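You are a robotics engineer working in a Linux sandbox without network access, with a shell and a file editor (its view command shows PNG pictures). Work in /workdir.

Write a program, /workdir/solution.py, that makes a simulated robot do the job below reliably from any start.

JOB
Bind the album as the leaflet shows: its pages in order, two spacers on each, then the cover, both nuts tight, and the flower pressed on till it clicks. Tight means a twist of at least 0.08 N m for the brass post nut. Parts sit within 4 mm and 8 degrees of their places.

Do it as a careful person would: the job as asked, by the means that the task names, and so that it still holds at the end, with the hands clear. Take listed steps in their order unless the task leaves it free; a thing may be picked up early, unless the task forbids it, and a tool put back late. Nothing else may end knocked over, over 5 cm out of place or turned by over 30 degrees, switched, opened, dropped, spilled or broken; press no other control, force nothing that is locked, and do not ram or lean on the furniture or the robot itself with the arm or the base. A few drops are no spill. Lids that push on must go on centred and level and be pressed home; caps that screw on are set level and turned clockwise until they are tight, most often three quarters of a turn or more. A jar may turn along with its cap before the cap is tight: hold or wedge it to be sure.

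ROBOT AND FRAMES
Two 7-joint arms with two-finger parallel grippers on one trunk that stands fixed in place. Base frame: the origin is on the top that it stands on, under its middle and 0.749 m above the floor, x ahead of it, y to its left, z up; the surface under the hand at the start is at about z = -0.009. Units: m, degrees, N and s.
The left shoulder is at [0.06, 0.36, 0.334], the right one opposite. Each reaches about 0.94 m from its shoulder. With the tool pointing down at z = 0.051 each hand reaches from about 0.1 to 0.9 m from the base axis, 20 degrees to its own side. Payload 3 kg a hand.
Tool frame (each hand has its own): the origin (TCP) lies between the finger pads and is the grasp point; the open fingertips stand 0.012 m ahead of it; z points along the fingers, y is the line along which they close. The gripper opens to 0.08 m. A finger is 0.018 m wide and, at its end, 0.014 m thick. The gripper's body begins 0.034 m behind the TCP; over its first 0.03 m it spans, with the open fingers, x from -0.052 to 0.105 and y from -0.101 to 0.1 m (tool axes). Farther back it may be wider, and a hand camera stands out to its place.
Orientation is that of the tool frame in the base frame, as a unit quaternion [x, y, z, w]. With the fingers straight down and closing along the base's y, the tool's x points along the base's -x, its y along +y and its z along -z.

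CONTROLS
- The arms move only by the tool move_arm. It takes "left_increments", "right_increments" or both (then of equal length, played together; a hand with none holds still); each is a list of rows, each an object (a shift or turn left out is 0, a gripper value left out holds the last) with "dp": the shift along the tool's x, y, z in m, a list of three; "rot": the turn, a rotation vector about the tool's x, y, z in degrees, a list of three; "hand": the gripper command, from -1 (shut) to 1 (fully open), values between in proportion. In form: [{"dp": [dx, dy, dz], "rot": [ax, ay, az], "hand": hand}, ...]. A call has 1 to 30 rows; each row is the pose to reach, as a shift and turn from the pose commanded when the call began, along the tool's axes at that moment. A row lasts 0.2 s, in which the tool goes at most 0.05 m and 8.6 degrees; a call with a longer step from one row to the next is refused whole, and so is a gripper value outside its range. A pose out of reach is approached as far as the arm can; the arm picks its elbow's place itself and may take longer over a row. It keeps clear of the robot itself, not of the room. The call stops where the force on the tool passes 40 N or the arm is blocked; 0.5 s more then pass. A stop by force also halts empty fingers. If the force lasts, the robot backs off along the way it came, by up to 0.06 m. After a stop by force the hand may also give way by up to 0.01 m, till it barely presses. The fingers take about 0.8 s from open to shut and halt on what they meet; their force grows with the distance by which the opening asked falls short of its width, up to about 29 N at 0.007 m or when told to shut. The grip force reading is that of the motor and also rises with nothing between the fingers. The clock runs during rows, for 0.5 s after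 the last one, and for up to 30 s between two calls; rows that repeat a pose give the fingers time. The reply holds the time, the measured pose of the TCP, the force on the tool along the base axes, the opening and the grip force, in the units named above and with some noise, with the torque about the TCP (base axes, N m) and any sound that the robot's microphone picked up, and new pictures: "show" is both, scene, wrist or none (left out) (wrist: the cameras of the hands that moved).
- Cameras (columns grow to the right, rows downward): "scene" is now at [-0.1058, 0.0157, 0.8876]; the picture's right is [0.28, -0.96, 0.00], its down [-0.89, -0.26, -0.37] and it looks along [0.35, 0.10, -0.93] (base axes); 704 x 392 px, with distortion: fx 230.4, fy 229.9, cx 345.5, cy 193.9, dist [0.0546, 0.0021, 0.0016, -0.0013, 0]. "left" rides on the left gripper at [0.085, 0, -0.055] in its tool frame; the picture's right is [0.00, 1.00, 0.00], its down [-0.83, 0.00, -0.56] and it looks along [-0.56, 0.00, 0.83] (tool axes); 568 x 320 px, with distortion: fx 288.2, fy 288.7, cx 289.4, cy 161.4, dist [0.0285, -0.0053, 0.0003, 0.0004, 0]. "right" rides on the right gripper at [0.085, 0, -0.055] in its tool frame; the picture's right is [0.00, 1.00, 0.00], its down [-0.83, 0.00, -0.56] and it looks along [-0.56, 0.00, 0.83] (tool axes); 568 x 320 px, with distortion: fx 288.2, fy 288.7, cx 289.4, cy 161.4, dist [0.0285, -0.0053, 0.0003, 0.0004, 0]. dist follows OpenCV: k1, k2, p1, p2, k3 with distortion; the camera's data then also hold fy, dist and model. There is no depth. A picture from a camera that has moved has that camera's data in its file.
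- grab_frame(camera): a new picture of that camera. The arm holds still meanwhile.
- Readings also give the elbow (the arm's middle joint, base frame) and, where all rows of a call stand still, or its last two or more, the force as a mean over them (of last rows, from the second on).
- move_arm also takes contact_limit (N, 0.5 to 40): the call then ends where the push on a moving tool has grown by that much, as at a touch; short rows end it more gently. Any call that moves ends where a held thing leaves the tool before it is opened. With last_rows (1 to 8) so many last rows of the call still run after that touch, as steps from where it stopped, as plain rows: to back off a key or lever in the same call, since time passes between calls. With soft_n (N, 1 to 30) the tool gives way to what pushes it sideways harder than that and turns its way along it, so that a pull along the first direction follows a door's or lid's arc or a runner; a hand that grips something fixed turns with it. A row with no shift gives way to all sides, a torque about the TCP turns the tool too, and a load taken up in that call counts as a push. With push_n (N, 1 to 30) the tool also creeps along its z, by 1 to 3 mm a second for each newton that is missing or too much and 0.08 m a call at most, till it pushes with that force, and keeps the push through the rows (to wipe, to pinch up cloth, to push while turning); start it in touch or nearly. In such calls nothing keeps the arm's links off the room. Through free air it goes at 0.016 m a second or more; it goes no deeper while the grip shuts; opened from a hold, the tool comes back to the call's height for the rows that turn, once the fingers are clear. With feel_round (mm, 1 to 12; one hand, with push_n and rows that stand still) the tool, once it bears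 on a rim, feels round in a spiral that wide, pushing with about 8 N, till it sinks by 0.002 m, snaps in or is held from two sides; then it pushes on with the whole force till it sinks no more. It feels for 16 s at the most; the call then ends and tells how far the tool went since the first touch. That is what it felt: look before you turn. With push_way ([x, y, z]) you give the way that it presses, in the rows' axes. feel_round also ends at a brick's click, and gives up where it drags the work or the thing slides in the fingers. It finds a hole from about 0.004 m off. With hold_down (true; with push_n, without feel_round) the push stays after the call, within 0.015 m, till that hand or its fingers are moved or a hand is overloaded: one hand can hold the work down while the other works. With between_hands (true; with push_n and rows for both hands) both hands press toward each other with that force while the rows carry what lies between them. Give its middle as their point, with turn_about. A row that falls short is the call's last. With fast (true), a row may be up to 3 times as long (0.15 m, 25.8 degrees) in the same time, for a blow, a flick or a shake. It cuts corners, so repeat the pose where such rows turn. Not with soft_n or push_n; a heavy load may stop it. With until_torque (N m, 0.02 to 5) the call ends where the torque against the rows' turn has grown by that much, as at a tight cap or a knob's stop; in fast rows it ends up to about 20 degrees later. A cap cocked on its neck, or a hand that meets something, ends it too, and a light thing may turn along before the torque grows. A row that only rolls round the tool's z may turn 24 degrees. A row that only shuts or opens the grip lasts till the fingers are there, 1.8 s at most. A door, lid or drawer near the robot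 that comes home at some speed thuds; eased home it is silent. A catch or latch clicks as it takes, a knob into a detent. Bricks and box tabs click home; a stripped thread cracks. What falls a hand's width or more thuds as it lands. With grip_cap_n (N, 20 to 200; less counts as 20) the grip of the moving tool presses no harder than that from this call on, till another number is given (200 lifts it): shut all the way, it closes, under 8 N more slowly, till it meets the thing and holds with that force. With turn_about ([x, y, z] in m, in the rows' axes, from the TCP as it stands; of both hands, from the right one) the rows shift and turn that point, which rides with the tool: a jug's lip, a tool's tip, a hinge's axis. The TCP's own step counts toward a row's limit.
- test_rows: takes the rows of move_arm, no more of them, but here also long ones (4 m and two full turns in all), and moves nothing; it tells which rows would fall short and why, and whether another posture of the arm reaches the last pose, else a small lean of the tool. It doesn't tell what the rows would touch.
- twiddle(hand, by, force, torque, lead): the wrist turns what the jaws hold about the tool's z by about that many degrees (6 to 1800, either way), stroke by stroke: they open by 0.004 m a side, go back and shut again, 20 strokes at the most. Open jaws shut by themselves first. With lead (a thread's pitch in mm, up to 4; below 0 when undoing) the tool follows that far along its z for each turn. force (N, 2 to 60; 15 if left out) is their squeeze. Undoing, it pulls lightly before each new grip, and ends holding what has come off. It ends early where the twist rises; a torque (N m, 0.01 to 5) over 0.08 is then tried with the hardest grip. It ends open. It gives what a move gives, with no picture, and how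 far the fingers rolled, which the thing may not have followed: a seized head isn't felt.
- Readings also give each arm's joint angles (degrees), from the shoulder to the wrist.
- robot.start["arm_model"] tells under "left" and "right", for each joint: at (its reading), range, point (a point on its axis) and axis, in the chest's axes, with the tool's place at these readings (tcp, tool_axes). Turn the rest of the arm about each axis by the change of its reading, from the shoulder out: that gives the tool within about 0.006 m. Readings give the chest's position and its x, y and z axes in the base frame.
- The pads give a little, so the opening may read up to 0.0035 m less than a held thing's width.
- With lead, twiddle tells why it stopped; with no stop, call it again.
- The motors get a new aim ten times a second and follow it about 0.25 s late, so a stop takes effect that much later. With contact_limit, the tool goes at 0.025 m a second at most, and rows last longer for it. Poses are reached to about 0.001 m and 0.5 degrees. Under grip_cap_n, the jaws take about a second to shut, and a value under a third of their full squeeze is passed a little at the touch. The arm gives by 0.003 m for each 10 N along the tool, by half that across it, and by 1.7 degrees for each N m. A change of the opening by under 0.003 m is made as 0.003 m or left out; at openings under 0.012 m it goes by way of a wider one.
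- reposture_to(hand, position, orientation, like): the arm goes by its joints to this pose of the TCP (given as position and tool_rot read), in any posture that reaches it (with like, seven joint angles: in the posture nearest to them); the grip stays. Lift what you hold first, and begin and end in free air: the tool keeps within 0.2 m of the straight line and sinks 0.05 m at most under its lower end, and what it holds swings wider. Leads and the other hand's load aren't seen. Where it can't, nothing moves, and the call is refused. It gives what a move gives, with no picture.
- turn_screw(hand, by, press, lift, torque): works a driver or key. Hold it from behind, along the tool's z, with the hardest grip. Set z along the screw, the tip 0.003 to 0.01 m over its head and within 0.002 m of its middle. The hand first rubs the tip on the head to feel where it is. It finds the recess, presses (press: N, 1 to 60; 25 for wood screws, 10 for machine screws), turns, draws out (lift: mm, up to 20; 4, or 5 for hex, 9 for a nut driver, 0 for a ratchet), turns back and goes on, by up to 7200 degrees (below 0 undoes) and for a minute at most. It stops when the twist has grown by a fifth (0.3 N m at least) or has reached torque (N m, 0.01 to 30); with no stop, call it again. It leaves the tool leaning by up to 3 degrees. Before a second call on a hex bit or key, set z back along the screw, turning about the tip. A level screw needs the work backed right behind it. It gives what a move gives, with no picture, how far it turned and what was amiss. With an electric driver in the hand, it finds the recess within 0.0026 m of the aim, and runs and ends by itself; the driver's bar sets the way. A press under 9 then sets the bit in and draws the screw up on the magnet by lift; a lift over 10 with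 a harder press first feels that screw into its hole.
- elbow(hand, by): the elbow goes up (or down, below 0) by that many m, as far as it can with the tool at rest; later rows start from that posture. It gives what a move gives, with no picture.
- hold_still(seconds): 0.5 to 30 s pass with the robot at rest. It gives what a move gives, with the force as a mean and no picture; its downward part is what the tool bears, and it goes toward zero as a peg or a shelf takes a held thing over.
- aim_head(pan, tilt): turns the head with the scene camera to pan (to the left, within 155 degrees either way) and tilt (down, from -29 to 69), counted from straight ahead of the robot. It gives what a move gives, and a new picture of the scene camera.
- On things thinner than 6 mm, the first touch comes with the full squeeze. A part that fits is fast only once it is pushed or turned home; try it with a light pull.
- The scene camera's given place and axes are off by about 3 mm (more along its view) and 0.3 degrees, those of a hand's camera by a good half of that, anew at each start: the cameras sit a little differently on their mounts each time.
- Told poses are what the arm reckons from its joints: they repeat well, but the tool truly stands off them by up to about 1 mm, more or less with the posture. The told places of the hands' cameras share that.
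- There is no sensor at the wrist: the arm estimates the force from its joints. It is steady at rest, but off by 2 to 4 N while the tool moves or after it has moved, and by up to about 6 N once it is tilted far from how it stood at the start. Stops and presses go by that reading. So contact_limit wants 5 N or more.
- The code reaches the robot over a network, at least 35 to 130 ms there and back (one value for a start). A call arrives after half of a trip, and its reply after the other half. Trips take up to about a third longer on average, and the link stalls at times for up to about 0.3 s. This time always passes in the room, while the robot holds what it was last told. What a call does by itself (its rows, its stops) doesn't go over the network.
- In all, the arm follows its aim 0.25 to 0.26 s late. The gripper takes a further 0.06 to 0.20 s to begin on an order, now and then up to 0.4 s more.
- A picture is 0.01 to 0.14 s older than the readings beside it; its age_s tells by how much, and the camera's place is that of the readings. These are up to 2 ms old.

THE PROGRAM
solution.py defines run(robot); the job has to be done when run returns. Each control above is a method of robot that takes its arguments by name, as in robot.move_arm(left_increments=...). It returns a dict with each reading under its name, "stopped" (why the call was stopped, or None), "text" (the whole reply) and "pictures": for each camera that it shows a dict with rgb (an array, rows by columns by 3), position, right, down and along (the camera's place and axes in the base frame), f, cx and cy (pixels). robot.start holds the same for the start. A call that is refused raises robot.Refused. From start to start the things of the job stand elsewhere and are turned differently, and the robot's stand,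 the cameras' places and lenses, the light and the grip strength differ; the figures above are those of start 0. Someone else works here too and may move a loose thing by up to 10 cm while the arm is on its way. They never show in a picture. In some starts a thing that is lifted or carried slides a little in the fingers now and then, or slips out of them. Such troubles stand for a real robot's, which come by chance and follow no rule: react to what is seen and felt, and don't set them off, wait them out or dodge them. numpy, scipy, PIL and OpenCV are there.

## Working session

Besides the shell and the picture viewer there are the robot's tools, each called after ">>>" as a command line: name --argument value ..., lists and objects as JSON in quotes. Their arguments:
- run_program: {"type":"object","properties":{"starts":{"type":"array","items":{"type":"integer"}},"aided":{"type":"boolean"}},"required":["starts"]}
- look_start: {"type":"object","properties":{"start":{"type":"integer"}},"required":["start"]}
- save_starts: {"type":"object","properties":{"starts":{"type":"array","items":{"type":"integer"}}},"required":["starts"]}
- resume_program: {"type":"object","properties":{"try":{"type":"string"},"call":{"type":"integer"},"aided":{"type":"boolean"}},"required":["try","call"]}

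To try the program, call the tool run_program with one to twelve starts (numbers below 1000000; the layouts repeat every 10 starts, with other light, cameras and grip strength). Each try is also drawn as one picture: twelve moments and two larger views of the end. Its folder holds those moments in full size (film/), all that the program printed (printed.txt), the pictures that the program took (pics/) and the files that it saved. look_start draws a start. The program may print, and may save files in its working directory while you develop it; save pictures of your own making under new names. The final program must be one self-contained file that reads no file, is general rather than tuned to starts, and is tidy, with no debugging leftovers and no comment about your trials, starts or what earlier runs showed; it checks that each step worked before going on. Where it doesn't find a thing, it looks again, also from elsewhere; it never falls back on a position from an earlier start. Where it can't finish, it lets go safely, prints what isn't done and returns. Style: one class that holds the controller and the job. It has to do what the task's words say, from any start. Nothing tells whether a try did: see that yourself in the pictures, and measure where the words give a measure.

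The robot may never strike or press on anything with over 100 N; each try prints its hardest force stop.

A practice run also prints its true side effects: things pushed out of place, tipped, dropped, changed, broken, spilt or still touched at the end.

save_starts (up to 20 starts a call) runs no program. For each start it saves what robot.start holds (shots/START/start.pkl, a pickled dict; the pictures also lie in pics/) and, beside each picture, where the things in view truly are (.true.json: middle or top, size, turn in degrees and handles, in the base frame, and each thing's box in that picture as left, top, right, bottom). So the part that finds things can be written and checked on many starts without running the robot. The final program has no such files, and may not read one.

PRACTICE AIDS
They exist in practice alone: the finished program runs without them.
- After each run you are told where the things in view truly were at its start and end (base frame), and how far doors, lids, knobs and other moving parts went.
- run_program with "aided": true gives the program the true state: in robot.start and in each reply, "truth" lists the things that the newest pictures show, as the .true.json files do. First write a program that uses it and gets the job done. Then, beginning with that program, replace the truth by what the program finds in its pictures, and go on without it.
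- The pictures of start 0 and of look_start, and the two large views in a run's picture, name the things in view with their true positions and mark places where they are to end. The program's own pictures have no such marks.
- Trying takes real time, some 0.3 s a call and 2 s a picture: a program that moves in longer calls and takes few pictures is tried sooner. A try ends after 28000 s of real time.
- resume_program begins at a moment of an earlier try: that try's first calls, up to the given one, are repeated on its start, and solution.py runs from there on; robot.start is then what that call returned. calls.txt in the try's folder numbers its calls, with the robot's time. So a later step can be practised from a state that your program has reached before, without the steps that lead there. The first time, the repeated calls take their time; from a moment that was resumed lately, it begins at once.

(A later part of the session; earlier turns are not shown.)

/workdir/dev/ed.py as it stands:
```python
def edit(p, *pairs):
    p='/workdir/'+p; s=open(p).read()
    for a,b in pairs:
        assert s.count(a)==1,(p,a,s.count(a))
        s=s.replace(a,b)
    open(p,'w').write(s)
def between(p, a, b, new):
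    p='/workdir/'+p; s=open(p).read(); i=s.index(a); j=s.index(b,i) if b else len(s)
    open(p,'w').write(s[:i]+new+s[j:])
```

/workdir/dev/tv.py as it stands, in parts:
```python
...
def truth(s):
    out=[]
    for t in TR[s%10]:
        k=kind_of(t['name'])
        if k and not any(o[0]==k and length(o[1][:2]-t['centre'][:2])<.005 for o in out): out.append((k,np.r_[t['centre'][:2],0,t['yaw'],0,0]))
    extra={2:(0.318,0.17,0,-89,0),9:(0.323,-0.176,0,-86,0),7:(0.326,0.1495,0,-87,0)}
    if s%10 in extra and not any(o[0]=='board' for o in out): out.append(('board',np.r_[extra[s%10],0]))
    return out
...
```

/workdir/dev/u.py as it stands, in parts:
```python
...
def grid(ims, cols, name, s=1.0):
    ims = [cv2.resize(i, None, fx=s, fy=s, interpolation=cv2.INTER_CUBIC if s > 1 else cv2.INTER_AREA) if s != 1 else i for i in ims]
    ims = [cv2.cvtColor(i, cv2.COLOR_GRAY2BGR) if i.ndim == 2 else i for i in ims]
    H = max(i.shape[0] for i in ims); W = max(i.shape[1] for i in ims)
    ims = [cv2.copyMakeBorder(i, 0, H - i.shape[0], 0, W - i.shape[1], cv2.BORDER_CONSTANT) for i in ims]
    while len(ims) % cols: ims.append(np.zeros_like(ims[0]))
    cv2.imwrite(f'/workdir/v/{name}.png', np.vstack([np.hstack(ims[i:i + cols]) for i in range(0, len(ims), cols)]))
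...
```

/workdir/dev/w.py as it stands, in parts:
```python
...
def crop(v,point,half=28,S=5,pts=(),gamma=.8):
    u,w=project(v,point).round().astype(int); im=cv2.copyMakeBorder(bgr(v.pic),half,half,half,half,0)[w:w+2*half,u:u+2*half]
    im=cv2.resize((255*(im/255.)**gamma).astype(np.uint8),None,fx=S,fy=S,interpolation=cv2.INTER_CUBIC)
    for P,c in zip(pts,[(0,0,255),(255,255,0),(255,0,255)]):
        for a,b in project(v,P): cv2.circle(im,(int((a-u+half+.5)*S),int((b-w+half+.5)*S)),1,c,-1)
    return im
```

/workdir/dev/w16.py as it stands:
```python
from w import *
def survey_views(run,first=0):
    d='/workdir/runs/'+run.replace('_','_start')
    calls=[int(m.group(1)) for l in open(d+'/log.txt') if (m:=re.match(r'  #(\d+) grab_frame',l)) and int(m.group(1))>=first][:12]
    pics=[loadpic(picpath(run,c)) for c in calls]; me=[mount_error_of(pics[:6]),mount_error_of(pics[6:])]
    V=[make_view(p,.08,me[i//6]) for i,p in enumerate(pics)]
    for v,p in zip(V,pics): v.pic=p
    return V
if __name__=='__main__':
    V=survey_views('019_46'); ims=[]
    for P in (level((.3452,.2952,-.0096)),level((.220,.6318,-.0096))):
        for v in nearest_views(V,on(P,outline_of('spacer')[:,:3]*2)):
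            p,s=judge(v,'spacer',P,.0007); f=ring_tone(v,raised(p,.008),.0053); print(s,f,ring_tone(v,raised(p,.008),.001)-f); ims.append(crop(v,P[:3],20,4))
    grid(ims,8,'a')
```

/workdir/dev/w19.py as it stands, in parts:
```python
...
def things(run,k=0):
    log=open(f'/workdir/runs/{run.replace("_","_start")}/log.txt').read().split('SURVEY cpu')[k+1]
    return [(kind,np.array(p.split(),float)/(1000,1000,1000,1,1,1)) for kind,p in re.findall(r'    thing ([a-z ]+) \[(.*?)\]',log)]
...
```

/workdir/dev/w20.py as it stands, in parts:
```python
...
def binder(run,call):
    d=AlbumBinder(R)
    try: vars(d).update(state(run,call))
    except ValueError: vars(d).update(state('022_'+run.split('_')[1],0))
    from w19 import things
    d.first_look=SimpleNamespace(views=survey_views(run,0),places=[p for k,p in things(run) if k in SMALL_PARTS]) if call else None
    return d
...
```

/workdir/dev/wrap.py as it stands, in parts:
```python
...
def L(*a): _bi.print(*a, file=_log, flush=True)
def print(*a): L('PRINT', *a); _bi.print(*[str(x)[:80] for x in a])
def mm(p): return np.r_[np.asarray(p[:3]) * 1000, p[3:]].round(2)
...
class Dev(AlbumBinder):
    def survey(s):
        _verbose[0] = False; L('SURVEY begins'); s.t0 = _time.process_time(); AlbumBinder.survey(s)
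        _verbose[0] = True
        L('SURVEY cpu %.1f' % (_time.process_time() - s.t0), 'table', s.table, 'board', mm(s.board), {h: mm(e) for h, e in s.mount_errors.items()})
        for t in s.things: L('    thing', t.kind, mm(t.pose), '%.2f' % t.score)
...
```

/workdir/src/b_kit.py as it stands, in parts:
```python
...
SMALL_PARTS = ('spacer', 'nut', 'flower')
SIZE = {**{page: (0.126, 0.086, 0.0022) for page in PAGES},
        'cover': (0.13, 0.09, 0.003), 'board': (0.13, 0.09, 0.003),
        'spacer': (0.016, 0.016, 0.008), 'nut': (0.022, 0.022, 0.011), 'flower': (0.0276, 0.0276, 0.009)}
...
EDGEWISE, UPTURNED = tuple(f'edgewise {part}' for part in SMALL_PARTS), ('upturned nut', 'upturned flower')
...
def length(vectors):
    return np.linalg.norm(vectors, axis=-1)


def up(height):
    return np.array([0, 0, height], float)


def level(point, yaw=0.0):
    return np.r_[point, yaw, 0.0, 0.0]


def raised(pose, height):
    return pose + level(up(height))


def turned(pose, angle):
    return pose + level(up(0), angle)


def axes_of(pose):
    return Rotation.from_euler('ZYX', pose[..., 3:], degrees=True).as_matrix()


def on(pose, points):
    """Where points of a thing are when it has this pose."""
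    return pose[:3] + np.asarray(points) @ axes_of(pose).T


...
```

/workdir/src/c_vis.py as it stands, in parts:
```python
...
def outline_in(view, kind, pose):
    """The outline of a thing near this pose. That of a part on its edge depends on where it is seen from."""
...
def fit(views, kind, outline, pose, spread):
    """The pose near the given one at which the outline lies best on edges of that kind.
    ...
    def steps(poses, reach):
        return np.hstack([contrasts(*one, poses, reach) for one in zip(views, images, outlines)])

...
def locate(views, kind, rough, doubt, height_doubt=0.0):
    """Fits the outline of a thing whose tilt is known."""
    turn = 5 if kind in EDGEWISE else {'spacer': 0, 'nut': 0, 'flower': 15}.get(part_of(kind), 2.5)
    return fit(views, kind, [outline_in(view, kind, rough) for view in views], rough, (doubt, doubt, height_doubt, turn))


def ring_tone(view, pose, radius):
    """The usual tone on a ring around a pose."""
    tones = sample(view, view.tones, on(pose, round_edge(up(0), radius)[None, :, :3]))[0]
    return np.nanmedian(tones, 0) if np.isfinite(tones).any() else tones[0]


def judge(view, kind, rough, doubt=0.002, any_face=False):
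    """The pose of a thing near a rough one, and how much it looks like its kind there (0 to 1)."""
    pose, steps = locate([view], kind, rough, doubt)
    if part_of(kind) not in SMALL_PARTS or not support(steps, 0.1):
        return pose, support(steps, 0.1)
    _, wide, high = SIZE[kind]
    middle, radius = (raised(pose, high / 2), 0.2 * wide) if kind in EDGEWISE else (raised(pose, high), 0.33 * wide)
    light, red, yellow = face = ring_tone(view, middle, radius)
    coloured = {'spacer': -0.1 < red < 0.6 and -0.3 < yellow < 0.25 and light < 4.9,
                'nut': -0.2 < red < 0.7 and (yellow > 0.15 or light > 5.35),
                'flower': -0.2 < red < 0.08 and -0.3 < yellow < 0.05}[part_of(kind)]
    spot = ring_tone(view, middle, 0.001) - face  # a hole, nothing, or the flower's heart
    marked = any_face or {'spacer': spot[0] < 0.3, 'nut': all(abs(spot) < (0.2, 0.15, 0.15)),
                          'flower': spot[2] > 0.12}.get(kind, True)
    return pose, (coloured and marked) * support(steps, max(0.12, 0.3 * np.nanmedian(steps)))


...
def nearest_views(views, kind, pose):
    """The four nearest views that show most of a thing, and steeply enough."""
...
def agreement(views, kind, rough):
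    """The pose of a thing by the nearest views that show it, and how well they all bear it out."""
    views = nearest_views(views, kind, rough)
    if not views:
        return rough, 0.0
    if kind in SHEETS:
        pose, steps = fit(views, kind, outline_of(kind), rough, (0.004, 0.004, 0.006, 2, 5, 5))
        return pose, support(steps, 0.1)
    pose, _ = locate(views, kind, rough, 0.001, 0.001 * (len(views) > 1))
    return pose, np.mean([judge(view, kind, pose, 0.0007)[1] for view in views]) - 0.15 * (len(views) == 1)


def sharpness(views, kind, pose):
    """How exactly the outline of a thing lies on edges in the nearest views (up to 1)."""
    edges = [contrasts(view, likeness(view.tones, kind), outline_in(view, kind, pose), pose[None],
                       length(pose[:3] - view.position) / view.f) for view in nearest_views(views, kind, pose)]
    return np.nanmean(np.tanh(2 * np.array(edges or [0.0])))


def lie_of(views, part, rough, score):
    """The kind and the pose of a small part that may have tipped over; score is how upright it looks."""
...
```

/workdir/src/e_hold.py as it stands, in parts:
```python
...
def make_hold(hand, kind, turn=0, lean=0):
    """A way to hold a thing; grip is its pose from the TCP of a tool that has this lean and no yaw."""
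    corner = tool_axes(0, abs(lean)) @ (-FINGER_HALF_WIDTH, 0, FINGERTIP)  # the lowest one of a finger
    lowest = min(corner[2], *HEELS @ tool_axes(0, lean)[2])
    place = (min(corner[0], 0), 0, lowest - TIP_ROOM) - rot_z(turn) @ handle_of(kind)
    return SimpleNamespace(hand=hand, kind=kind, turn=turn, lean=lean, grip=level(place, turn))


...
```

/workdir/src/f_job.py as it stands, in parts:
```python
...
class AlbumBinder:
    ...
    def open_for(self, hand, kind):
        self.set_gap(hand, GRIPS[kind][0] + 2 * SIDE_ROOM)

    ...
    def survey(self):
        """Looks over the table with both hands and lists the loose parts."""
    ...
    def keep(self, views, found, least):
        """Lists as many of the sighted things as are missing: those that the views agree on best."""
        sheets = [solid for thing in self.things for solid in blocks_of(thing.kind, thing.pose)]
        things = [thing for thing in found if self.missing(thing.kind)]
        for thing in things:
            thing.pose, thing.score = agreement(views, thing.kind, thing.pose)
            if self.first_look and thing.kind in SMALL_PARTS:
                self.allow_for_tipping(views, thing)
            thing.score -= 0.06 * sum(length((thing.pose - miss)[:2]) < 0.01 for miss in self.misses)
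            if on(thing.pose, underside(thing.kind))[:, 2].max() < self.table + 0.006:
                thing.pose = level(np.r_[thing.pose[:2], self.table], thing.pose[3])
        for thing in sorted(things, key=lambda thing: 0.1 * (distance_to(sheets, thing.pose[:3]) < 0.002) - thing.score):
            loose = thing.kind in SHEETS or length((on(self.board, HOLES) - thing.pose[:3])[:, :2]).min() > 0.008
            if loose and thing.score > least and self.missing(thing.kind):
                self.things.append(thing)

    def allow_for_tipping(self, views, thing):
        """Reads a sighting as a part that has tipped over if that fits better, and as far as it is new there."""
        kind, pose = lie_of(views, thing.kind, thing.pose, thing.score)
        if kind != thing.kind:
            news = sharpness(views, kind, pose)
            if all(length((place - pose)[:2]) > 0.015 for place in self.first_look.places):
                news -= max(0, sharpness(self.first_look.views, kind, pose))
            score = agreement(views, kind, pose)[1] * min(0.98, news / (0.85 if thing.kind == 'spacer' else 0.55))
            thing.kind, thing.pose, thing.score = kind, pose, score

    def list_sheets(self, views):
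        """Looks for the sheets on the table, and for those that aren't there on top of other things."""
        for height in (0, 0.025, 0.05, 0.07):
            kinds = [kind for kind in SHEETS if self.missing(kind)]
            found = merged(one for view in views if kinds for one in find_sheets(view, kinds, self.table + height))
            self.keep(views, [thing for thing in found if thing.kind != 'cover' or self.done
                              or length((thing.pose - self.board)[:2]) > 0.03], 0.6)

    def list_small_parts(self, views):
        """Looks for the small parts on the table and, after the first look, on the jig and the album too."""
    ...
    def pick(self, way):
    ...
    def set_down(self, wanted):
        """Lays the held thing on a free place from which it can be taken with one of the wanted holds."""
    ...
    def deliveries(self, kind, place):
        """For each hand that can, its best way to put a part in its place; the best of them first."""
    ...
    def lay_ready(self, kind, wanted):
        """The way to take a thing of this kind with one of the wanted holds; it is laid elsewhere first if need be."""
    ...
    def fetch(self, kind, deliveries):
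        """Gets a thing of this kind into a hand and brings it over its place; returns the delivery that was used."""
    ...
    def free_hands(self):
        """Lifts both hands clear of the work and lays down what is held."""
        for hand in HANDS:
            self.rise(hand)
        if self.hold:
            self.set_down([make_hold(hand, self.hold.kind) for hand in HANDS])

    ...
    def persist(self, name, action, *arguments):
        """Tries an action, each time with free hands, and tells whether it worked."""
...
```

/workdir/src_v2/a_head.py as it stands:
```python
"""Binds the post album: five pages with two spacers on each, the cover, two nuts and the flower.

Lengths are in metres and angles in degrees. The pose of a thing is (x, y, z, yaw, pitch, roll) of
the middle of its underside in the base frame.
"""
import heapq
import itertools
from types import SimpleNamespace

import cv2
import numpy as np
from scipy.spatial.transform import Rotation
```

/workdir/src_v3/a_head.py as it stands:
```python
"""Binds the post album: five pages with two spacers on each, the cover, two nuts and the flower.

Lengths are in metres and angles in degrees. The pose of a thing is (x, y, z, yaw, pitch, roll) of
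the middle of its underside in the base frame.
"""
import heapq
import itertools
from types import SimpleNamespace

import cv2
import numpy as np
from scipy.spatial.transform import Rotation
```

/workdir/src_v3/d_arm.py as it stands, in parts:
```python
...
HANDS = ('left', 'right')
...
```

```bash
cd /workdir/dev; cat > w22.py <<'EOF'
# first-survey candidates: real vs phantom
from w20 import *
import tv
for run in sys.argv[1:]:
    d=binder(run,0); V=survey_views(run,0); d.things=[]; allf=[]; k=d.keep
    l=[l for l in open(f'/workdir/runs/{run.replace("_","_start")}/log.txt') if l.startswith('SURVEY cpu')][0]; d.table=float(l.split()[4]); d.board[2]=d.table
    d.keep=lambda v,f,l:(allf.extend(f),k(v,f,l)); d.list_small_parts(V); T=tv.truth(int(run[-1])); out=[]
    for part in SMALL_PARTS:
        tr=[p for kk,p in T if kk==part]; isreal=lambda t:any(length((t.pose-p)[:2])<.008 for p in tr)
        R=[(t.score,sharpness(V,part,t.pose)) for t in allf if t.kind==part and isreal(t)]
        F=sorted([(round(t.score,2),round(float(sharpness(V,part,t.pose)),2)) for t in allf if t.kind==part and not isreal(t) and t.score>.75])[::-1][:3]
        out.append(f"{part} {len(R)}/{len(tr)} min {np.min(R,0).round(2) if R else ''} F {F}")
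    print(run,*out,flush=True)
EOF
export OMP_NUM_THREADS=1; (timeout 570 python3 w22.py 022_5{0,1,2,3,4,5} 015_3{0,1,2,3,4} 015_42 > /tmp/a.txt 2>&1 & timeout 570 python3 w22.py 022_5{6,7,8,9} 022_6{4,6} 015_3{5,6,7,8,9} 015_46 > /tmp/b.txt 2>&1; wait); cat /tmp/a.txt /tmp/b.txt | sed 's/  */ /g; s/, /,/g'
```

```text
022_50 spacer 10/10 min [0.67 0.76] F [(0.85,0.58),(0.82,0.46),(0.81,0.43)] nut 2/2 min [1. 0.71] F [(0.81,0.53),(0.81,0.47),(0.78,0.27)] flower 1/1 min [1. 0.81] F []
022_51 spacer 10/10 min [1. 0.71] F [(0.78,0.5),(0.77,0.67),(0.77,0.51)] nut 2/2 min [1. 0.66] F [] flower 1/1 min [1. 0.72] F []
022_52 spacer 10/10 min [0.9 0.77] F [(0.92,0.35),(0.84,0.43),(0.8,0.37)] nut 2/2 min [0.98 0.61] F [] flower 1/1 min [0.67 0.64] F []
022_53 spacer 10/10 min [0.98 0.63] F [(0.94,0.74),(0.92,0.41),(0.83,0.5)] nut 2/2 min [1. 0.74] F [(0.85,0.37),(0.83,0.36)] flower 1/1 min [1. 0.78] F []
022_54 spacer 10/10 min [1. 0.79] F [(0.85,0.28),(0.8,0.44),(0.75,0.26)] nut 2/2 min [1. 0.63] F [(0.82,0.35)] flower 1/1 min [1. 0.62] F []
022_55 spacer 10/10 min [1. 0.72] F [(0.92,0.33),(0.92,0.21),(0.84,0.23)] nut 2/2 min [1. 0.66] F [(0.76,0.36),(0.76,0.27)] flower 1/1 min [1. 0.85] F []
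015_30 spacer 10/10 min [1. 0.84] F [(0.95,0.74),(0.83,0.42),(0.82,0.59)] nut 2/2 min [1. 0.69] F [(0.76,0.32)] flower 1/1 min [1. 0.73] F []
015_31 spacer 10/10 min [1. 0.69] F [(0.98,0.64),(0.95,0.55),(0.91,0.3)] nut 2/2 min [1. 0.66] F [(0.76,0.38)] flower 1/1 min [1. 0.65] F []
015_32 spacer 10/10 min [0.96 0.52] F [(0.88,0.45),(0.88,0.27),(0.78,0.46)] nut 2/2 min [1. 0.5] F [] flower 1/1 min [1. 0.68] F []
015_33 spacer 10/10 min [1. 0.77] F [(0.83,0.45),(0.83,0.24),(0.82,0.47)] nut 2/2 min [1. 0.68] F [(0.76,0.5)] flower 1/1 min [1. 0.88] F []
015_34 spacer 10/10 min [1. 0.81] F [(0.82,0.45),(0.82,0.4),(0.8,0.54)] nut 2/2 min [1. 0.68] F [(0.92,0.51)] flower 1/1 min [1. 0.73] F []
015_42 spacer 10/10 min [0.91 0.7 ] F [(0.92,0.34),(0.89,0.36)] nut 2/2 min [1. 0.67] F [(1.0,0.96),(0.82,0.49)] flower 1/1 min [1. 0.65] F []
022_56 spacer 10/10 min [1. 0.52] F [(0.97,0.63),(0.9,0.41),(0.88,0.09)] nut 2/2 min [1. 0.63] F [(0.87,0.24),(0.83,0.5)] flower 1/1 min [1. 0.8] F []
022_57 spacer 10/10 min [1. 0.79] F [(0.89,0.35),(0.88,0.0),(0.87,0.44)] nut 2/2 min [1. 0.55] F [(0.85,0.63)] flower 1/1 min [1. 0.73] F []
022_58 spacer 10/10 min [1. 0.72] F [(0.98,0.66),(0.88,0.41),(0.87,0.48)] nut 2/2 min [1. 0.66] F [(0.77,0.37),(0.76,0.32)] flower 1/1 min [1. 0.82] F []
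022_59 spacer 10/10 min [1. 0.77] F [(0.92,0.48),(0.9,0.48),(0.87,0.47)] nut 2/2 min [1. 0.6] F [(0.76,0.17)] flower 0/0 min F [(1.0,0.84)]
022_64 spacer 10/10 min [1. 0.57] F [(0.81,0.5),(0.8,0.43),(0.78,0.33)] nut 2/2 min [1. 0.67] F [(0.93,0.47)] flower 1/1 min [1. 0.79] F []
022_66 spacer 9/10 min [1. 0.71] F [(0.98,0.68),(0.82,0.42),(0.78,0.38)] nut 2/2 min [0.5 0.59] F [(0.87,0.55)] flower 1/1 min [1. 0.72] F []
015_35 spacer 10/10 min [0.98 0.76] F [(0.87,0.52),(0.87,0.52),(0.85,0.46)] nut 2/2 min [1. 0.67] F [(0.78,0.42),(0.78,0.26)] flower 1/1 min [1. 0.84] F []
015_36 spacer 10/10 min [1. 0.72] F [(0.85,0.41),(0.8,0.46),(0.8,0.41)] nut 2/2 min [1. 0.68] F [(0.87,0.36),(0.86,0.33)] flower 1/1 min [1. 0.7] F []
015_37 spacer 10/10 min [1. 0.87] F [(0.97,0.28),(0.93,0.36),(0.85,0.56)] nut 2/2 min [1. 0.72] F [(0.78,0.26)] flower 1/1 min [1. 0.68] F []
015_38 spacer 10/10 min [1. 0.77] F [(0.93,0.37),(0.92,0.38),(0.9,0.45)] nut 2/2 min [1. 0.58] F [(0.77,0.31),(0.75,0.31)] flower 1/1 min [1. 0.77] F []
015_39 spacer 10/10 min [1. 0.7] F [(0.87,0.52),(0.87,0.52),(0.87,0.52)] nut 2/2 min [1. 0.51] F [] flower 0/0 min F [(1.0,0.82)]
015_46 spacer 9/10 min [1. 0.59] F [(0.94,0.27),(0.8,0.39)] nut 2/2 min [0.98 0.62] F [(0.85,0.52)] flower 1/1 min [1. 0.47] F []
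```

```bash
cd /workdir/dev; cat > w23.py <<'EOF'
from w20 import *
import tv
ims=[]
for run,part in (('022_50','spacer'),('022_52','flower'),('022_66','nut'),('015_42','nut')):
    d=binder(run,0); V=survey_views(run,0); d.things=[]; allf=[]; k=d.keep
    l=[l for l in open(f'/workdir/runs/{run.replace("_","_start")}/log.txt') if l.startswith('SURVEY cpu')][0]; d.table=float(l.split()[4]); d.board[2]=d.table
    d.keep=lambda v,f,l:(allf.extend(f),k(v,f,l)); d.list_small_parts(V); T=tv.truth(int(run[-1]))
    tr=[p for kk,p in T if kk==part]; isreal=lambda t:any(length((t.pose-p)[:2])<.008 for p in tr)
    for t in allf:
        if t.kind==part and (isreal(t) and t.score<.8 or not isreal(t) and t.score>.97):
            print(run,part,mm(t.pose),t.score)
            for v in nearest_views(V,part,t.pose):
                p,s=judge(v,part,t.pose,.0007); q=raised(p,SIZE[part][2]); f=ring_tone(v,q,.33*SIZE[part][0]); print('  ',round(s,2),f,ring_tone(v,q,.001)-f); ims.append(crop(v,q[:3],20,4,[q[None,:3]]))
grid(ims,7,'a')
EOF
OMP_NUM_THREADS=1 python3 w23.py && echo drawn
```

```text
022_50 spacer [ 124.11 -102.6    -1.43    0.      0.      0.  ] 0.6666666666666666
   0.0 [ 4.42   0.067 -0.087] [ 0.3   -0.065 -0.03 ]
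   1.0 [ 4.162  0.096 -0.074] [-1.003  0.163 -0.029]
   1.0 [ 4.336  0.137 -0.063] [-0.831  0.157  0.078]
022_52 flower [ 222.78 -267.92    0.81  -16.59    0.      0.  ] 0.6666666666666666
   1.0 [ 5.086  0.003 -0.143] [-0.181  0.133  0.359]
   1.0 [ 5.199  0.001 -0.144] [-0.155  0.124  0.334]
   0.0 [ 5.326  0.082 -0.076] [-0.158  0.095  0.239]
022_66 nut [161.31   3.51  -7.44   0.     0.     0.  ] 0.5
   0.0 [ 5.322 -0.115  0.147] [ 0.012 -0.01   0.018]
   0.0 [ 5.342 -0.133  0.131] [ 0.004 -0.012  0.014]
   1.0 [ 5.382 -0.096  0.203] [ 0.013 -0.013  0.03 ]
   1.0 [ 5.364 -0.111  0.201] [-0.002 -0.01   0.033]
015_42 nut [256.81 510.46  -6.92   0.     0.     0.  ] 1.0
   1.0 [ 5.434 -0.059  0.029] [-0.     0.003 -0.   ]
   1.0 [5.394 0.015 0.021] [ 0.009 -0.014  0.003]
drawn
```

```bash
cd /workdir; python3 - <<'EOF'
import sys; sys.path.insert(0,'dev'); from ed import edit, between
edit('src/c_vis.py',
("(yellow > 0.15 or light > 5.35)","yellow + max(light - 5.2, 0) > 0.15"),
("-0.2 < red < 0.08 and -0.3 < yellow < 0.05","-0.25 < red < 0.15 and -0.35 < yellow < 0.05"),
("{'spacer': spot[0] < 0.3,","{'spacer': spot[0] < 0.5,"),
("""    return pose, np.mean([judge(view, kind, pose, 0.0007)[1] for view in views]) - 0.15 * (len(views) == 1)
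""","""    doubts = 0.15 * (len(views) == 1) + 0.3 * max(0.7 - sharpness(views, kind, pose), 0)
    return pose, np.mean([judge(view, kind, pose, 0.0007)[1] for view in views]) - doubts
"""))
between('src/f_job.py',"    def allow_for_tipping(","    def list_sheets(",'''    def appraise(self, views, part, rough):
        """The kind, pose and score of a sighting. A part that seems tipped over counts as far as it is new there."""
        upright, score = agreement(views, part, rough)
        kind, pose = lie_of(views, part, rough, score) if self.first_look and part in SMALL_PARTS else (part, rough)
        if kind == part:
            return part, upright, score
        pose, score = agreement(views, kind, pose)
        news = sharpness(views, kind, pose)
        if all(length((place - pose)[:2]) > 0.015 for place in self.first_look.places):
            news -= max(0, sharpness(self.first_look.views, kind, pose))
        return kind, pose, score * min(0.98, news / (0.85 if part == 'spacer' else 0.55))

''')
edit('src/f_job.py',("""            thing.pose, thing.score = agreement(views, thing.kind, thing.pose)
            if self.first_look and thing.kind in SMALL_PARTS:
                self.allow_for_tipping(views, thing)
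""","""            thing.kind, thing.pose, thing.score = self.appraise(views, thing.kind, thing.pose)
"""))
EOF
cat > dev/x1.py <<'EOF'
def upset(d, kind, times):
    """dev: makes a part stand on edge or lie upside down"""
    first = [make_hold(h, kind, 0, -30) for h in HANDS]
    d.pick(d.lay_ready(kind, first))
    for k in (f'edgewise {kind}', f'upturned {kind}')[:times]:
        holds = [make_hold(h, k) for h in HANDS]
        if k in UPTURNED: d.pick(d.lay_ready(e, [make_hold(h, e) for h in HANDS]))
        d.hold = make_hold(d.hold.hand, k, 0, 52); d.hold.grip[0] = -0.0106
        d.set_down(holds); e = k
def drop_on_album(d, kind, place):
    way = d.fetch(kind, d.deliveries(kind, np.r_[place, 0.07]))
    d.hold = None; d.open_for(way.hold.hand, kind)
def experiment(d):
    d.persist('a', d.get_ready)
    d.persist('b', d.add, *d.steps[0][1:])
    for kind, times in (('flower', 1 + int(d.board[1] > 0)), ('nut', 2), ('nut', 1), ('spacer', 1), ('spacer', 1)):
        try: upset(d, kind, times)
        except RuntimeError as e: L('RESULT', kind, e); d.free_hands(); d.survey()
    drop_on_album(d, 'spacer', (-0.033, 0.005))
    L('RESULT staged', d.robot.n)
    for _ in range(3): d.persist('stock', d.take_stock)
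    for step in d.steps[1:3]: d.persist(step[0], d.add, *step[1:])
    d.survey()
EOF
./mk.sh dev dev/x1.py; cd dev;  export OMP_NUM_THREADS=1; (python3 w20.py 023_57:226 023_56:279 > /tmp/a.txt 2>&1 & python3 mock.py 1 8 > /tmp/b.txt 2>&1; wait); cat /tmp/a.txt /tmp/b.txt | cut -c1-420
```

```text
1585 solution.py
023_57:226 cpu 81 cands 73 missing [0, 0, 0] LISTED edgewise spacer(348,-152,0)0.98 edgewise nut(247,-29,0)0.97 upturned nut(219,-150,0)0.95 | REST spacer(244,322,0)0.79 spacer(-65,-2,0)0.76 spacer(368,221,6)0.72 spacer(377,81,0)0.71 nut(162,154,0)0.68 spacer(256,-31,0)0.66
023_56:279 cpu 68 cands 60 missing [0, 0, 0] LISTED edgewise nut(172,39,0)0.98 upturned nut(521,87,0)0.98 spacer(136,280,0)0.96 edgewise flower(426,79,0)0.90 | REST spacer(426,-59,0)0.97 nut(166,429,0)0.80 spacer(197,459,0)0.77 spacer(411,362,7)0.76 spacer(-67,1,0)0.75 spacer(403,592,0)0.71
The album is bound.
L 1 cpu 62 rep 112 spa:r(0.7) > pin:l(0.0) spa:l(0.0) spa:r(0.1) yel:l(0.0) spa:l(1.5) spa:r(0.0) gre:r(0.0) > gre:l(0.0) spa:r(0.8) spa:r/28(0.1) > spa:l(0.0) blu:r210/-15(0.1) > blu:l(0.0) spa:r/28(0.3) > spa:r(0.0) spa:r/28(0.4) > spa:r(0.0) ora:l(0.3) spa:r/38(0.4) > spa:r(0.0) spa:r/28(2.7) > spa:r(0.6) cov:l(0.0) nut:l(0.0) [ 50  18   0 139   0  23 -19] [ 50  18   0 139   0  23 -19] nut:r/38(0.1) > nut:r(0.0) [
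The album is bound.
L 8 cpu 79 rep 95 pin:l(0.0) spa:l(0.2) spa:l(0.1) yel:l(1.3) spa:l(0.3) spa:l(0.8) gre:r180/15(0.2) > gre:l(0.1) spa:l(1.6) spa:l/-15(0.5) > spa:l(0.3) blu:l(0.0) spa:r/38(0.1) > spa:r(0.0) spa:r/38(0.2) > spa:r(0.0) ora:l180/38(0.2) > ora:l(0.0) spa:r/38(0.3) > spa:r(0.0) spa:r/38(0.4) > spa:l(0.3) cov:r/38(0.4) > cov:l(0.0) nut:r/15(0.1) > nut:r(0.0) [ 41   8   0 155   0  16 -27] [ 41   9   0 155   0  16 -27] nut:
```

```bash
cd /workdir/dev; cat > w24.py <<'EOF'
from w20 import *
run,call,part,x,y=sys.argv[1:6]
V=survey_views(run,int(call)); d=binder(run,0); P=level((float(x),float(y),d.table)); vs=nearest_views(V,part,P); ims=[]
for kind,turns in ((f'upturned {part}' if part!='spacer' else part,(0,15,30,45)),(f'edgewise {part}',range(0,180,30))):
    R=[(sharpness(V,kind,p:=locate(vs,kind,turned(P,t),.002)[0]),p) for t in turns]; print(kind,[f'{s:.2f}@{p[3]:.0f}' for s,p in R])
    p=max(R,key=lambda r:r[0])[1]
    for v in vs:
        o=outline_in(v,kind,p); pts=on(p,o[:,:3]); n=o[:,3:6]@axes_of(p).T; pts=pts-np.outer((np.sum(n*(v.position-pts),1)>0)*o[:,6],up(1))
        ims.append(crop(v,P[:3]+up(.005),20,4,[pts]))
grid(ims,8,'a')
EOF
OMP_NUM_THREADS=1 python3 w24.py 023_56 279 flower .426 .079 && echo drawn
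```

```text
upturned flower ['0.42@5', '0.42@5', '0.42@5', '0.42@65']
edgewise flower ['0.55@5', '0.53@25', '0.53@25', '0.46@104', '0.54@138', '0.54@135']
drawn
```

View /workdir/v/a.png

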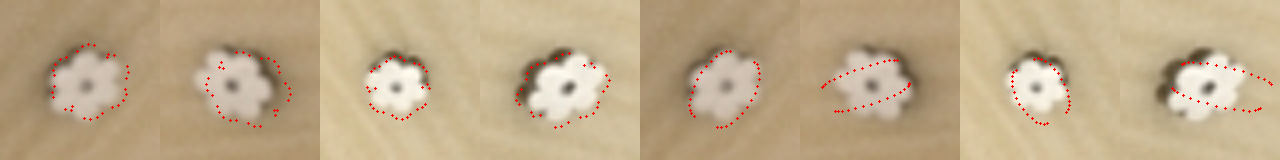

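```bash
cd /workdir/dev; cat > w25.py <<'EOF'
from w20 import *
from w19 import things
def rep(V,part,P,tag):
    vs=nearest_views(V,part,P); out=[]
    for kind,turns in ((f'upturned {part}' if part!='spacer' else part,(0,)),(f'edgewise {part}',range(0,180,30))):
        s,p=max([(sharpness(V,kind,p:=locate(vs,kind,turned(P,t),.002,.002)[0]),p) for t in turns],key=lambda r:r[0])
        out.append((s,np.mean([sharpness([v],kind,fit([v],kind,outline_in(v,kind,p),p,(.001,.001))[0]) for v in vs])))
    print(tag,part,len(vs),*[f'{a:.2f}/{b:.2f} d {b-a:+.2f}' for a,b in zip(*out)],flush=True)
V=survey_views('023_57',226)
for part,x,y,tag in (('nut',.248,-.028,'EDGE'),('nut',.220,-.149,'OVER'),('spacer',.3495,-.1517,'EDGE')): rep(V,part,level((x,y,-.0091)),tag)
V=survey_views('023_56',279)
for part,x,y,tag in (('nut',.175,.034,'EDGE'),('nut',.525,.084,'OVER'),('flower',.425,.084,'OVER')): rep(V,part,level((x,y,-.0061)),tag)
for c in (507,760): rep(survey_views('022_51',c),'spacer',level((.270,-.606,-.0075)),'EDGE')
for r in (50,51,54,59):
    V=survey_views(f'022_{r}'); T=things(f'022_{r}')
    for part,n in (('nut',2),('flower',1),('spacer',1)):
        for k,P in [t for t in T if t[0]==part][:n]: rep(V,k,P,r)
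EOF
OMP_NUM_THREADS=1 python3 w25.py
```

```text
EDGE nut 4 0.47/0.68 d +0.20 0.49/0.70 d +0.20
OVER nut 3 0.59/0.58 d -0.01 0.61/0.58 d -0.03
EDGE spacer 4 0.65/0.94 d +0.28 0.66/0.94 d +0.28
EDGE nut 4 0.51/0.74 d +0.23 0.36/0.54 d +0.18
OVER nut 3 0.71/0.77 d +0.06 0.73/0.79 d +0.06
OVER flower 4 0.65/0.59 d -0.06 0.68/0.61 d -0.07
EDGE spacer 3 0.67/0.89 d +0.22 0.72/0.92 d +0.20
EDGE spacer 3 0.64/0.89 d +0.25 0.68/0.92 d +0.24
50 nut 4 0.72/0.66 d -0.06 0.73/0.67 d -0.06
50 nut 3 0.71/0.63 d -0.09 0.73/0.64 d -0.09
50 flower 4 0.78/0.58 d -0.20 0.79/0.58 d -0.20
50 spacer 4 0.95/0.94 d -0.01 0.95/0.95 d -0.01
51 nut 4 0.68/0.67 d -0.01 0.77/0.70 d -0.07
51 nut 4 0.72/0.67 d -0.04 0.75/0.68 d -0.07
51 flower 3 0.68/0.47 d -0.22 0.76/0.51 d -0.25
51 spacer 4 0.94/0.94 d -0.00 0.97/0.96 d -0.01
54 nut 3 0.71/0.67 d -0.05 0.72/0.67 d -0.05
54 nut 2 0.67/0.61 d -0.06 0.67/0.61 d -0.06
54 flower 4 0.64/0.36 d -0.28 0.72/0.38 d -0.34
54 spacer 4 0.89/0.82 d -0.07 0.91/0.82 d -0.09
59 nut 4 0.81/0.82 d +0.00 0.82/0.82 d +0.00
59 nut 4 0.69/0.64 d -0.05 0.76/0.68 d -0.08
59 flower 2 0.77/0.58 d -0.18 0.77/0.61 d -0.16
59 spacer 4 0.87/0.81 d -0.06 0.88/0.82 d -0.06
```

```bash
cd /workdir; ls; wc -l src/*.py; cat mk.sh; cat dev/x1.py
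```

```text
dev
lg
mk.sh
pics
pp
runs
shots
solution.py
src
src_v1
src_v2
src_v3
st
start0
v
   13 src/a_head.py
  165 src/b_kit.py
  373 src/c_vis.py
  144 src/d_arm.py
   34 src/e_hold.py
  769 src/f_job.py
 1498 total
#!/bin/bash
# mk.sh final | dev [extra files]
cd /workdir; cat src/[a-f]_*.py > solution.py
if [ "$1" = dev ]; then shift; cat dev/wrap.py "$@" >> solution.py; fi
python -c "import ast;ast.parse(open('solution.py').read())"; wc -l solution.py
def upset(d, kind, times):
    """dev: makes a part stand on edge or lie upside down"""
    first = [make_hold(h, kind, 0, -30) for h in HANDS]
    d.pick(d.lay_ready(kind, first))
    for k in (f'edgewise {kind}', f'upturned {kind}')[:times]:
        holds = [make_hold(h, k) for h in HANDS]
        if k in UPTURNED: d.pick(d.lay_ready(e, [make_hold(h, e) for h in HANDS]))
        d.hold = make_hold(d.hold.hand, k, 0, 52); d.hold.grip[0] = -0.0106
        d.set_down(holds); e = k
def drop_on_album(d, kind, place):
    way = d.fetch(kind, d.deliveries(kind, np.r_[place, 0.07]))
    d.hold = None; d.open_for(way.hold.hand, kind)
def experiment(d):
    d.persist('a', d.get_ready)
    d.persist('b', d.add, *d.steps[0][1:])
    for kind, times in (('flower', 1 + int(d.board[1] > 0)), ('nut', 2), ('nut', 1), ('spacer', 1), ('spacer', 1)):
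        try: upset(d, kind, times)
        except RuntimeError as e: L('RESULT', kind, e); d.free_hands(); d.survey()
    drop_on_album(d, 'spacer', (-0.033, 0.005))
    L('RESULT staged', d.robot.n)
    for _ in range(3): d.persist('stock', d.take_stock)
    for step in d.steps[1:3]: d.persist(step[0], d.add, *step[1:])
    d.survey()
```

```bash
cd /workdir; cat src/a_head.py src/b_kit.py
```

```text
"""Binds the post album: five pages with two spacers on each, the cover, two nuts and the flower.

Lengths are in metres and angles in degrees. The pose of a thing is (x, y, z, yaw, pitch, roll) of
the middle of its underside in the base frame.
"""
import heapq
import itertools
from types import SimpleNamespace

import cv2
import numpy as np
from scipy.spatial.transform import Rotation

# ---------------------------------------------------------------------------- the album kit

PAGES = ('pink', 'yellow', 'green', 'blue', 'orange')  # in the leaflet's order
SHEETS = PAGES + ('cover',)
SMALL_PARTS = ('spacer', 'nut', 'flower')
SIZE = {**{page: (0.126, 0.086, 0.0022) for page in PAGES},
        'cover': (0.13, 0.09, 0.003), 'board': (0.13, 0.09, 0.003),
        'spacer': (0.016, 0.016, 0.008), 'nut': (0.022, 0.022, 0.011), 'flower': (0.0276, 0.0276, 0.009)}
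# A dropped part may land on its edge, with its axis along x, or upside down. It then is a kind of its own.
EDGEWISE, UPTURNED = tuple(f'edgewise {part}' for part in SMALL_PARTS), ('upturned nut', 'upturned flower')
SIZE.update({f'{lie} {part}': SIZE[part][::order] for part in SMALL_PARTS
             for lie, order in (('edgewise', -1), ('upturned', 1))})
ROUND = SMALL_PARTS + UPTURNED
LAYER = SIZE['pink'][2] + SIZE['spacer'][2]

# Places on a sheet or the board, from its middle; rectangles are (x0, x1, y0, y1).
HOLES = np.array([(-0.052, 0.026, 0), (-0.052, -0.026, 0)])
STUD = np.array([0.041, -0.021, 0])
PHOTO = (-0.032, 0.027, -0.0091, 0.0357)
CAPTION = (-0.029, 0.023, -0.035, -0.0165)
CHIP = (0.033, 0.055, -0.011, 0.011)
LABEL = (-0.008, 0.044, 0.011, 0.029)
HANDLE_HEIGHT = 0.008  # of a page's wooden chip and of the cover's label
HOLE_RADIUS, PIN_RADIUS, PETAL_RADIUS, HEART_RADIUS = 0.00325, 0.0024, 0.0047, 0.0042
CHAMFER = 0.001  # at the tips of the posts and the stud
STUD_HEIGHT = 0.004
BOARD_FACE, POST_TOP = 0.009, 0.0695  # above the table
COVER_FACE = BOARD_FACE + len(PAGES) * LAYER + SIZE['cover'][2]
FULL_PILE = COVER_FACE + HANDLE_HEIGHT
JIG = (0.154, 0.134, 0.016)
JIG_RAILS = [rail for side in (-1, 1) for rail in (((0, side * 0.0565, 0), (JIG[0], 0.021, JIG[2])),
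                                                   ((side * 0.0715, 0, 0), (0.011, JIG[1], JIG[2])))]
LEAFLET = (0.42, 0.193, 0.265)
LEAFLET_RUN = 0.153  # how far the top of its face stands behind the foot

# Redness and yellowness, counted from those of pale wood.
WOOD = np.array([0.13, 0.24], np.float32)
COLOURS = {'pink': (0.38, -0.32), 'yellow': (0.12, 0.66), 'green': (-0.72, 0.5), 'blue': (-0.45, -0.87),
           'orange': (0.62, 0.33), 'cover': (-0.8, -0.21), 'board': (-0.83, -0.21)}


def part_of(kind):
    return kind.split()[-1]


def binding_steps():
    """The leaflet's steps: a name, the kind of part, and its place counted from the table under the board."""
    height = BOARD_FACE
    for page in PAGES:
        yield f'the {page} page', page, up(height)
        for hole, post in zip(HOLES, ('far', 'near')):
            yield f'the {post} spacer on the {page} page', 'spacer', hole + up(height + SIZE[page][2])
        height += LAYER
    yield 'the cover', 'cover', up(height)
    for hole, post in zip(HOLES, ('far', 'near')):
        yield f'the {post} nut', 'nut', hole + up(COVER_FACE)
    yield 'the flower', 'flower', STUD + up(COVER_FACE)


# ---------------------------------------------------------------------------- geometry

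def rot_z(angle):
    c, s = np.cos(np.radians(angle)), np.sin(np.radians(angle))
    o = np.zeros_like(c)
    return np.stack([c, -s, o, s, c, o, o, o, o + 1], -1).reshape(np.shape(c) + (3, 3))


def rot_y(angle):
    c, s = np.cos(np.radians(angle)), np.sin(np.radians(angle))
    o = np.zeros_like(c)
    return np.stack([c, o, s, o, o + 1, o, -s, o, c], -1).reshape(np.shape(c) + (3, 3))


def wrap(angle, period=360):
    return (angle + period / 2) % period - period / 2


def heading(vector):
    return np.degrees(np.arctan2(vector[1], vector[0]))


def length(vectors):
    return np.linalg.norm(vectors, axis=-1)


def up(height):
    return np.array([0, 0, height], float)


def level(point, yaw=0.0):
    return np.r_[point, yaw, 0.0, 0.0]


def raised(pose, height):
    return pose + level(up(height))


def turned(pose, angle):
    return pose + level(up(0), angle)


def axes_of(pose):
    return Rotation.from_euler('ZYX', pose[..., 3:], degrees=True).as_matrix()


def on(pose, points):
    """Where points of a thing are when it has this pose."""
    return pose[:3] + np.asarray(points) @ axes_of(pose).T


def shifted(pose, point):
    """The pose of a point of a thing."""
    return np.r_[on(pose, point), pose[3:]]


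def block(pose, size, rounding=0.0):
    """A solid that stands on the pose: a box, or with rounding an upright cylinder."""
    half = np.array(size, float) / 2
    return on(pose, up(half[2])), axes_of(pose), half - (rounding, rounding, 0), rounding


def distance_to(blocks, points):
    """From each point to the nearest of the solids; 0 inside of one."""
    nearest = np.full(np.shape(points)[:-1], np.inf)
    for middle, axes, half, rounding in blocks:
        out = np.maximum(np.abs((points - middle) @ axes) - half, 0)
        nearest = np.minimum(nearest, np.hypot(np.maximum(length(out[..., :2]) - rounding, 0), out[..., 2]))
    return nearest


def blocks_of(kind, pose):
    if kind not in SHEETS:
        return [block(pose, SIZE[kind], SIZE[kind][0] / 2)]
    size = (0.052, 0.018, HANDLE_HEIGHT) if kind == 'cover' else (0.027, 0.027, HANDLE_HEIGHT)
    return [block(pose, SIZE[kind]), block(shifted(pose, handle_of(kind)), size)]


def handle_of(kind):
    """The foot of what the fingers take, in the thing's own frame."""
    if kind not in SHEETS:
        return np.zeros(3)
    x0, x1, y0, y1 = LABEL if kind == 'cover' else CHIP
    return np.array([(x0 + x1) / 2, (y0 + y1) / 2, SIZE[kind][2]])


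def underside(kind):
    """Points spread over the underside of a thing."""
    long, wide, _ = SIZE[kind]
    return np.array(list(itertools.product(np.linspace(-long / 2, long / 2, 2 + int(long / 0.02)),
                                           np.linspace(-wide / 2, wide / 2, 2 + int(wide / 0.02)), [0])))


def surroundings(board, leaflet):
    """Solids for the leaflet, for all that is behind it and for the workplaces to either side."""
    wide, deep, high = LEAFLET
    slope = np.degrees(np.arctan2(LEAFLET_RUN, high))
    face = shifted(leaflet, (0, -deep / 2 - 0.002, 0)) + (0, 0, 0, 90, slope, 0)
    solids = [block(shifted(face, (deep / 2, 0, 0)), (deep, wide, np.hypot(high, LEAFLET_RUN))),
              block(shifted(leaflet, (0, deep / 2 + 0.12, 0)), (3, 0.2, 1.2))]
    for side in (-1, 1):
        solids += [block(shifted(board, (side * 1.13, 0, 0)), (1, 2, 0.07)),
                   block(shifted(board, (side * 1.2, 0.48, 0)), (1, 1, 0.28))]
    return solids
```

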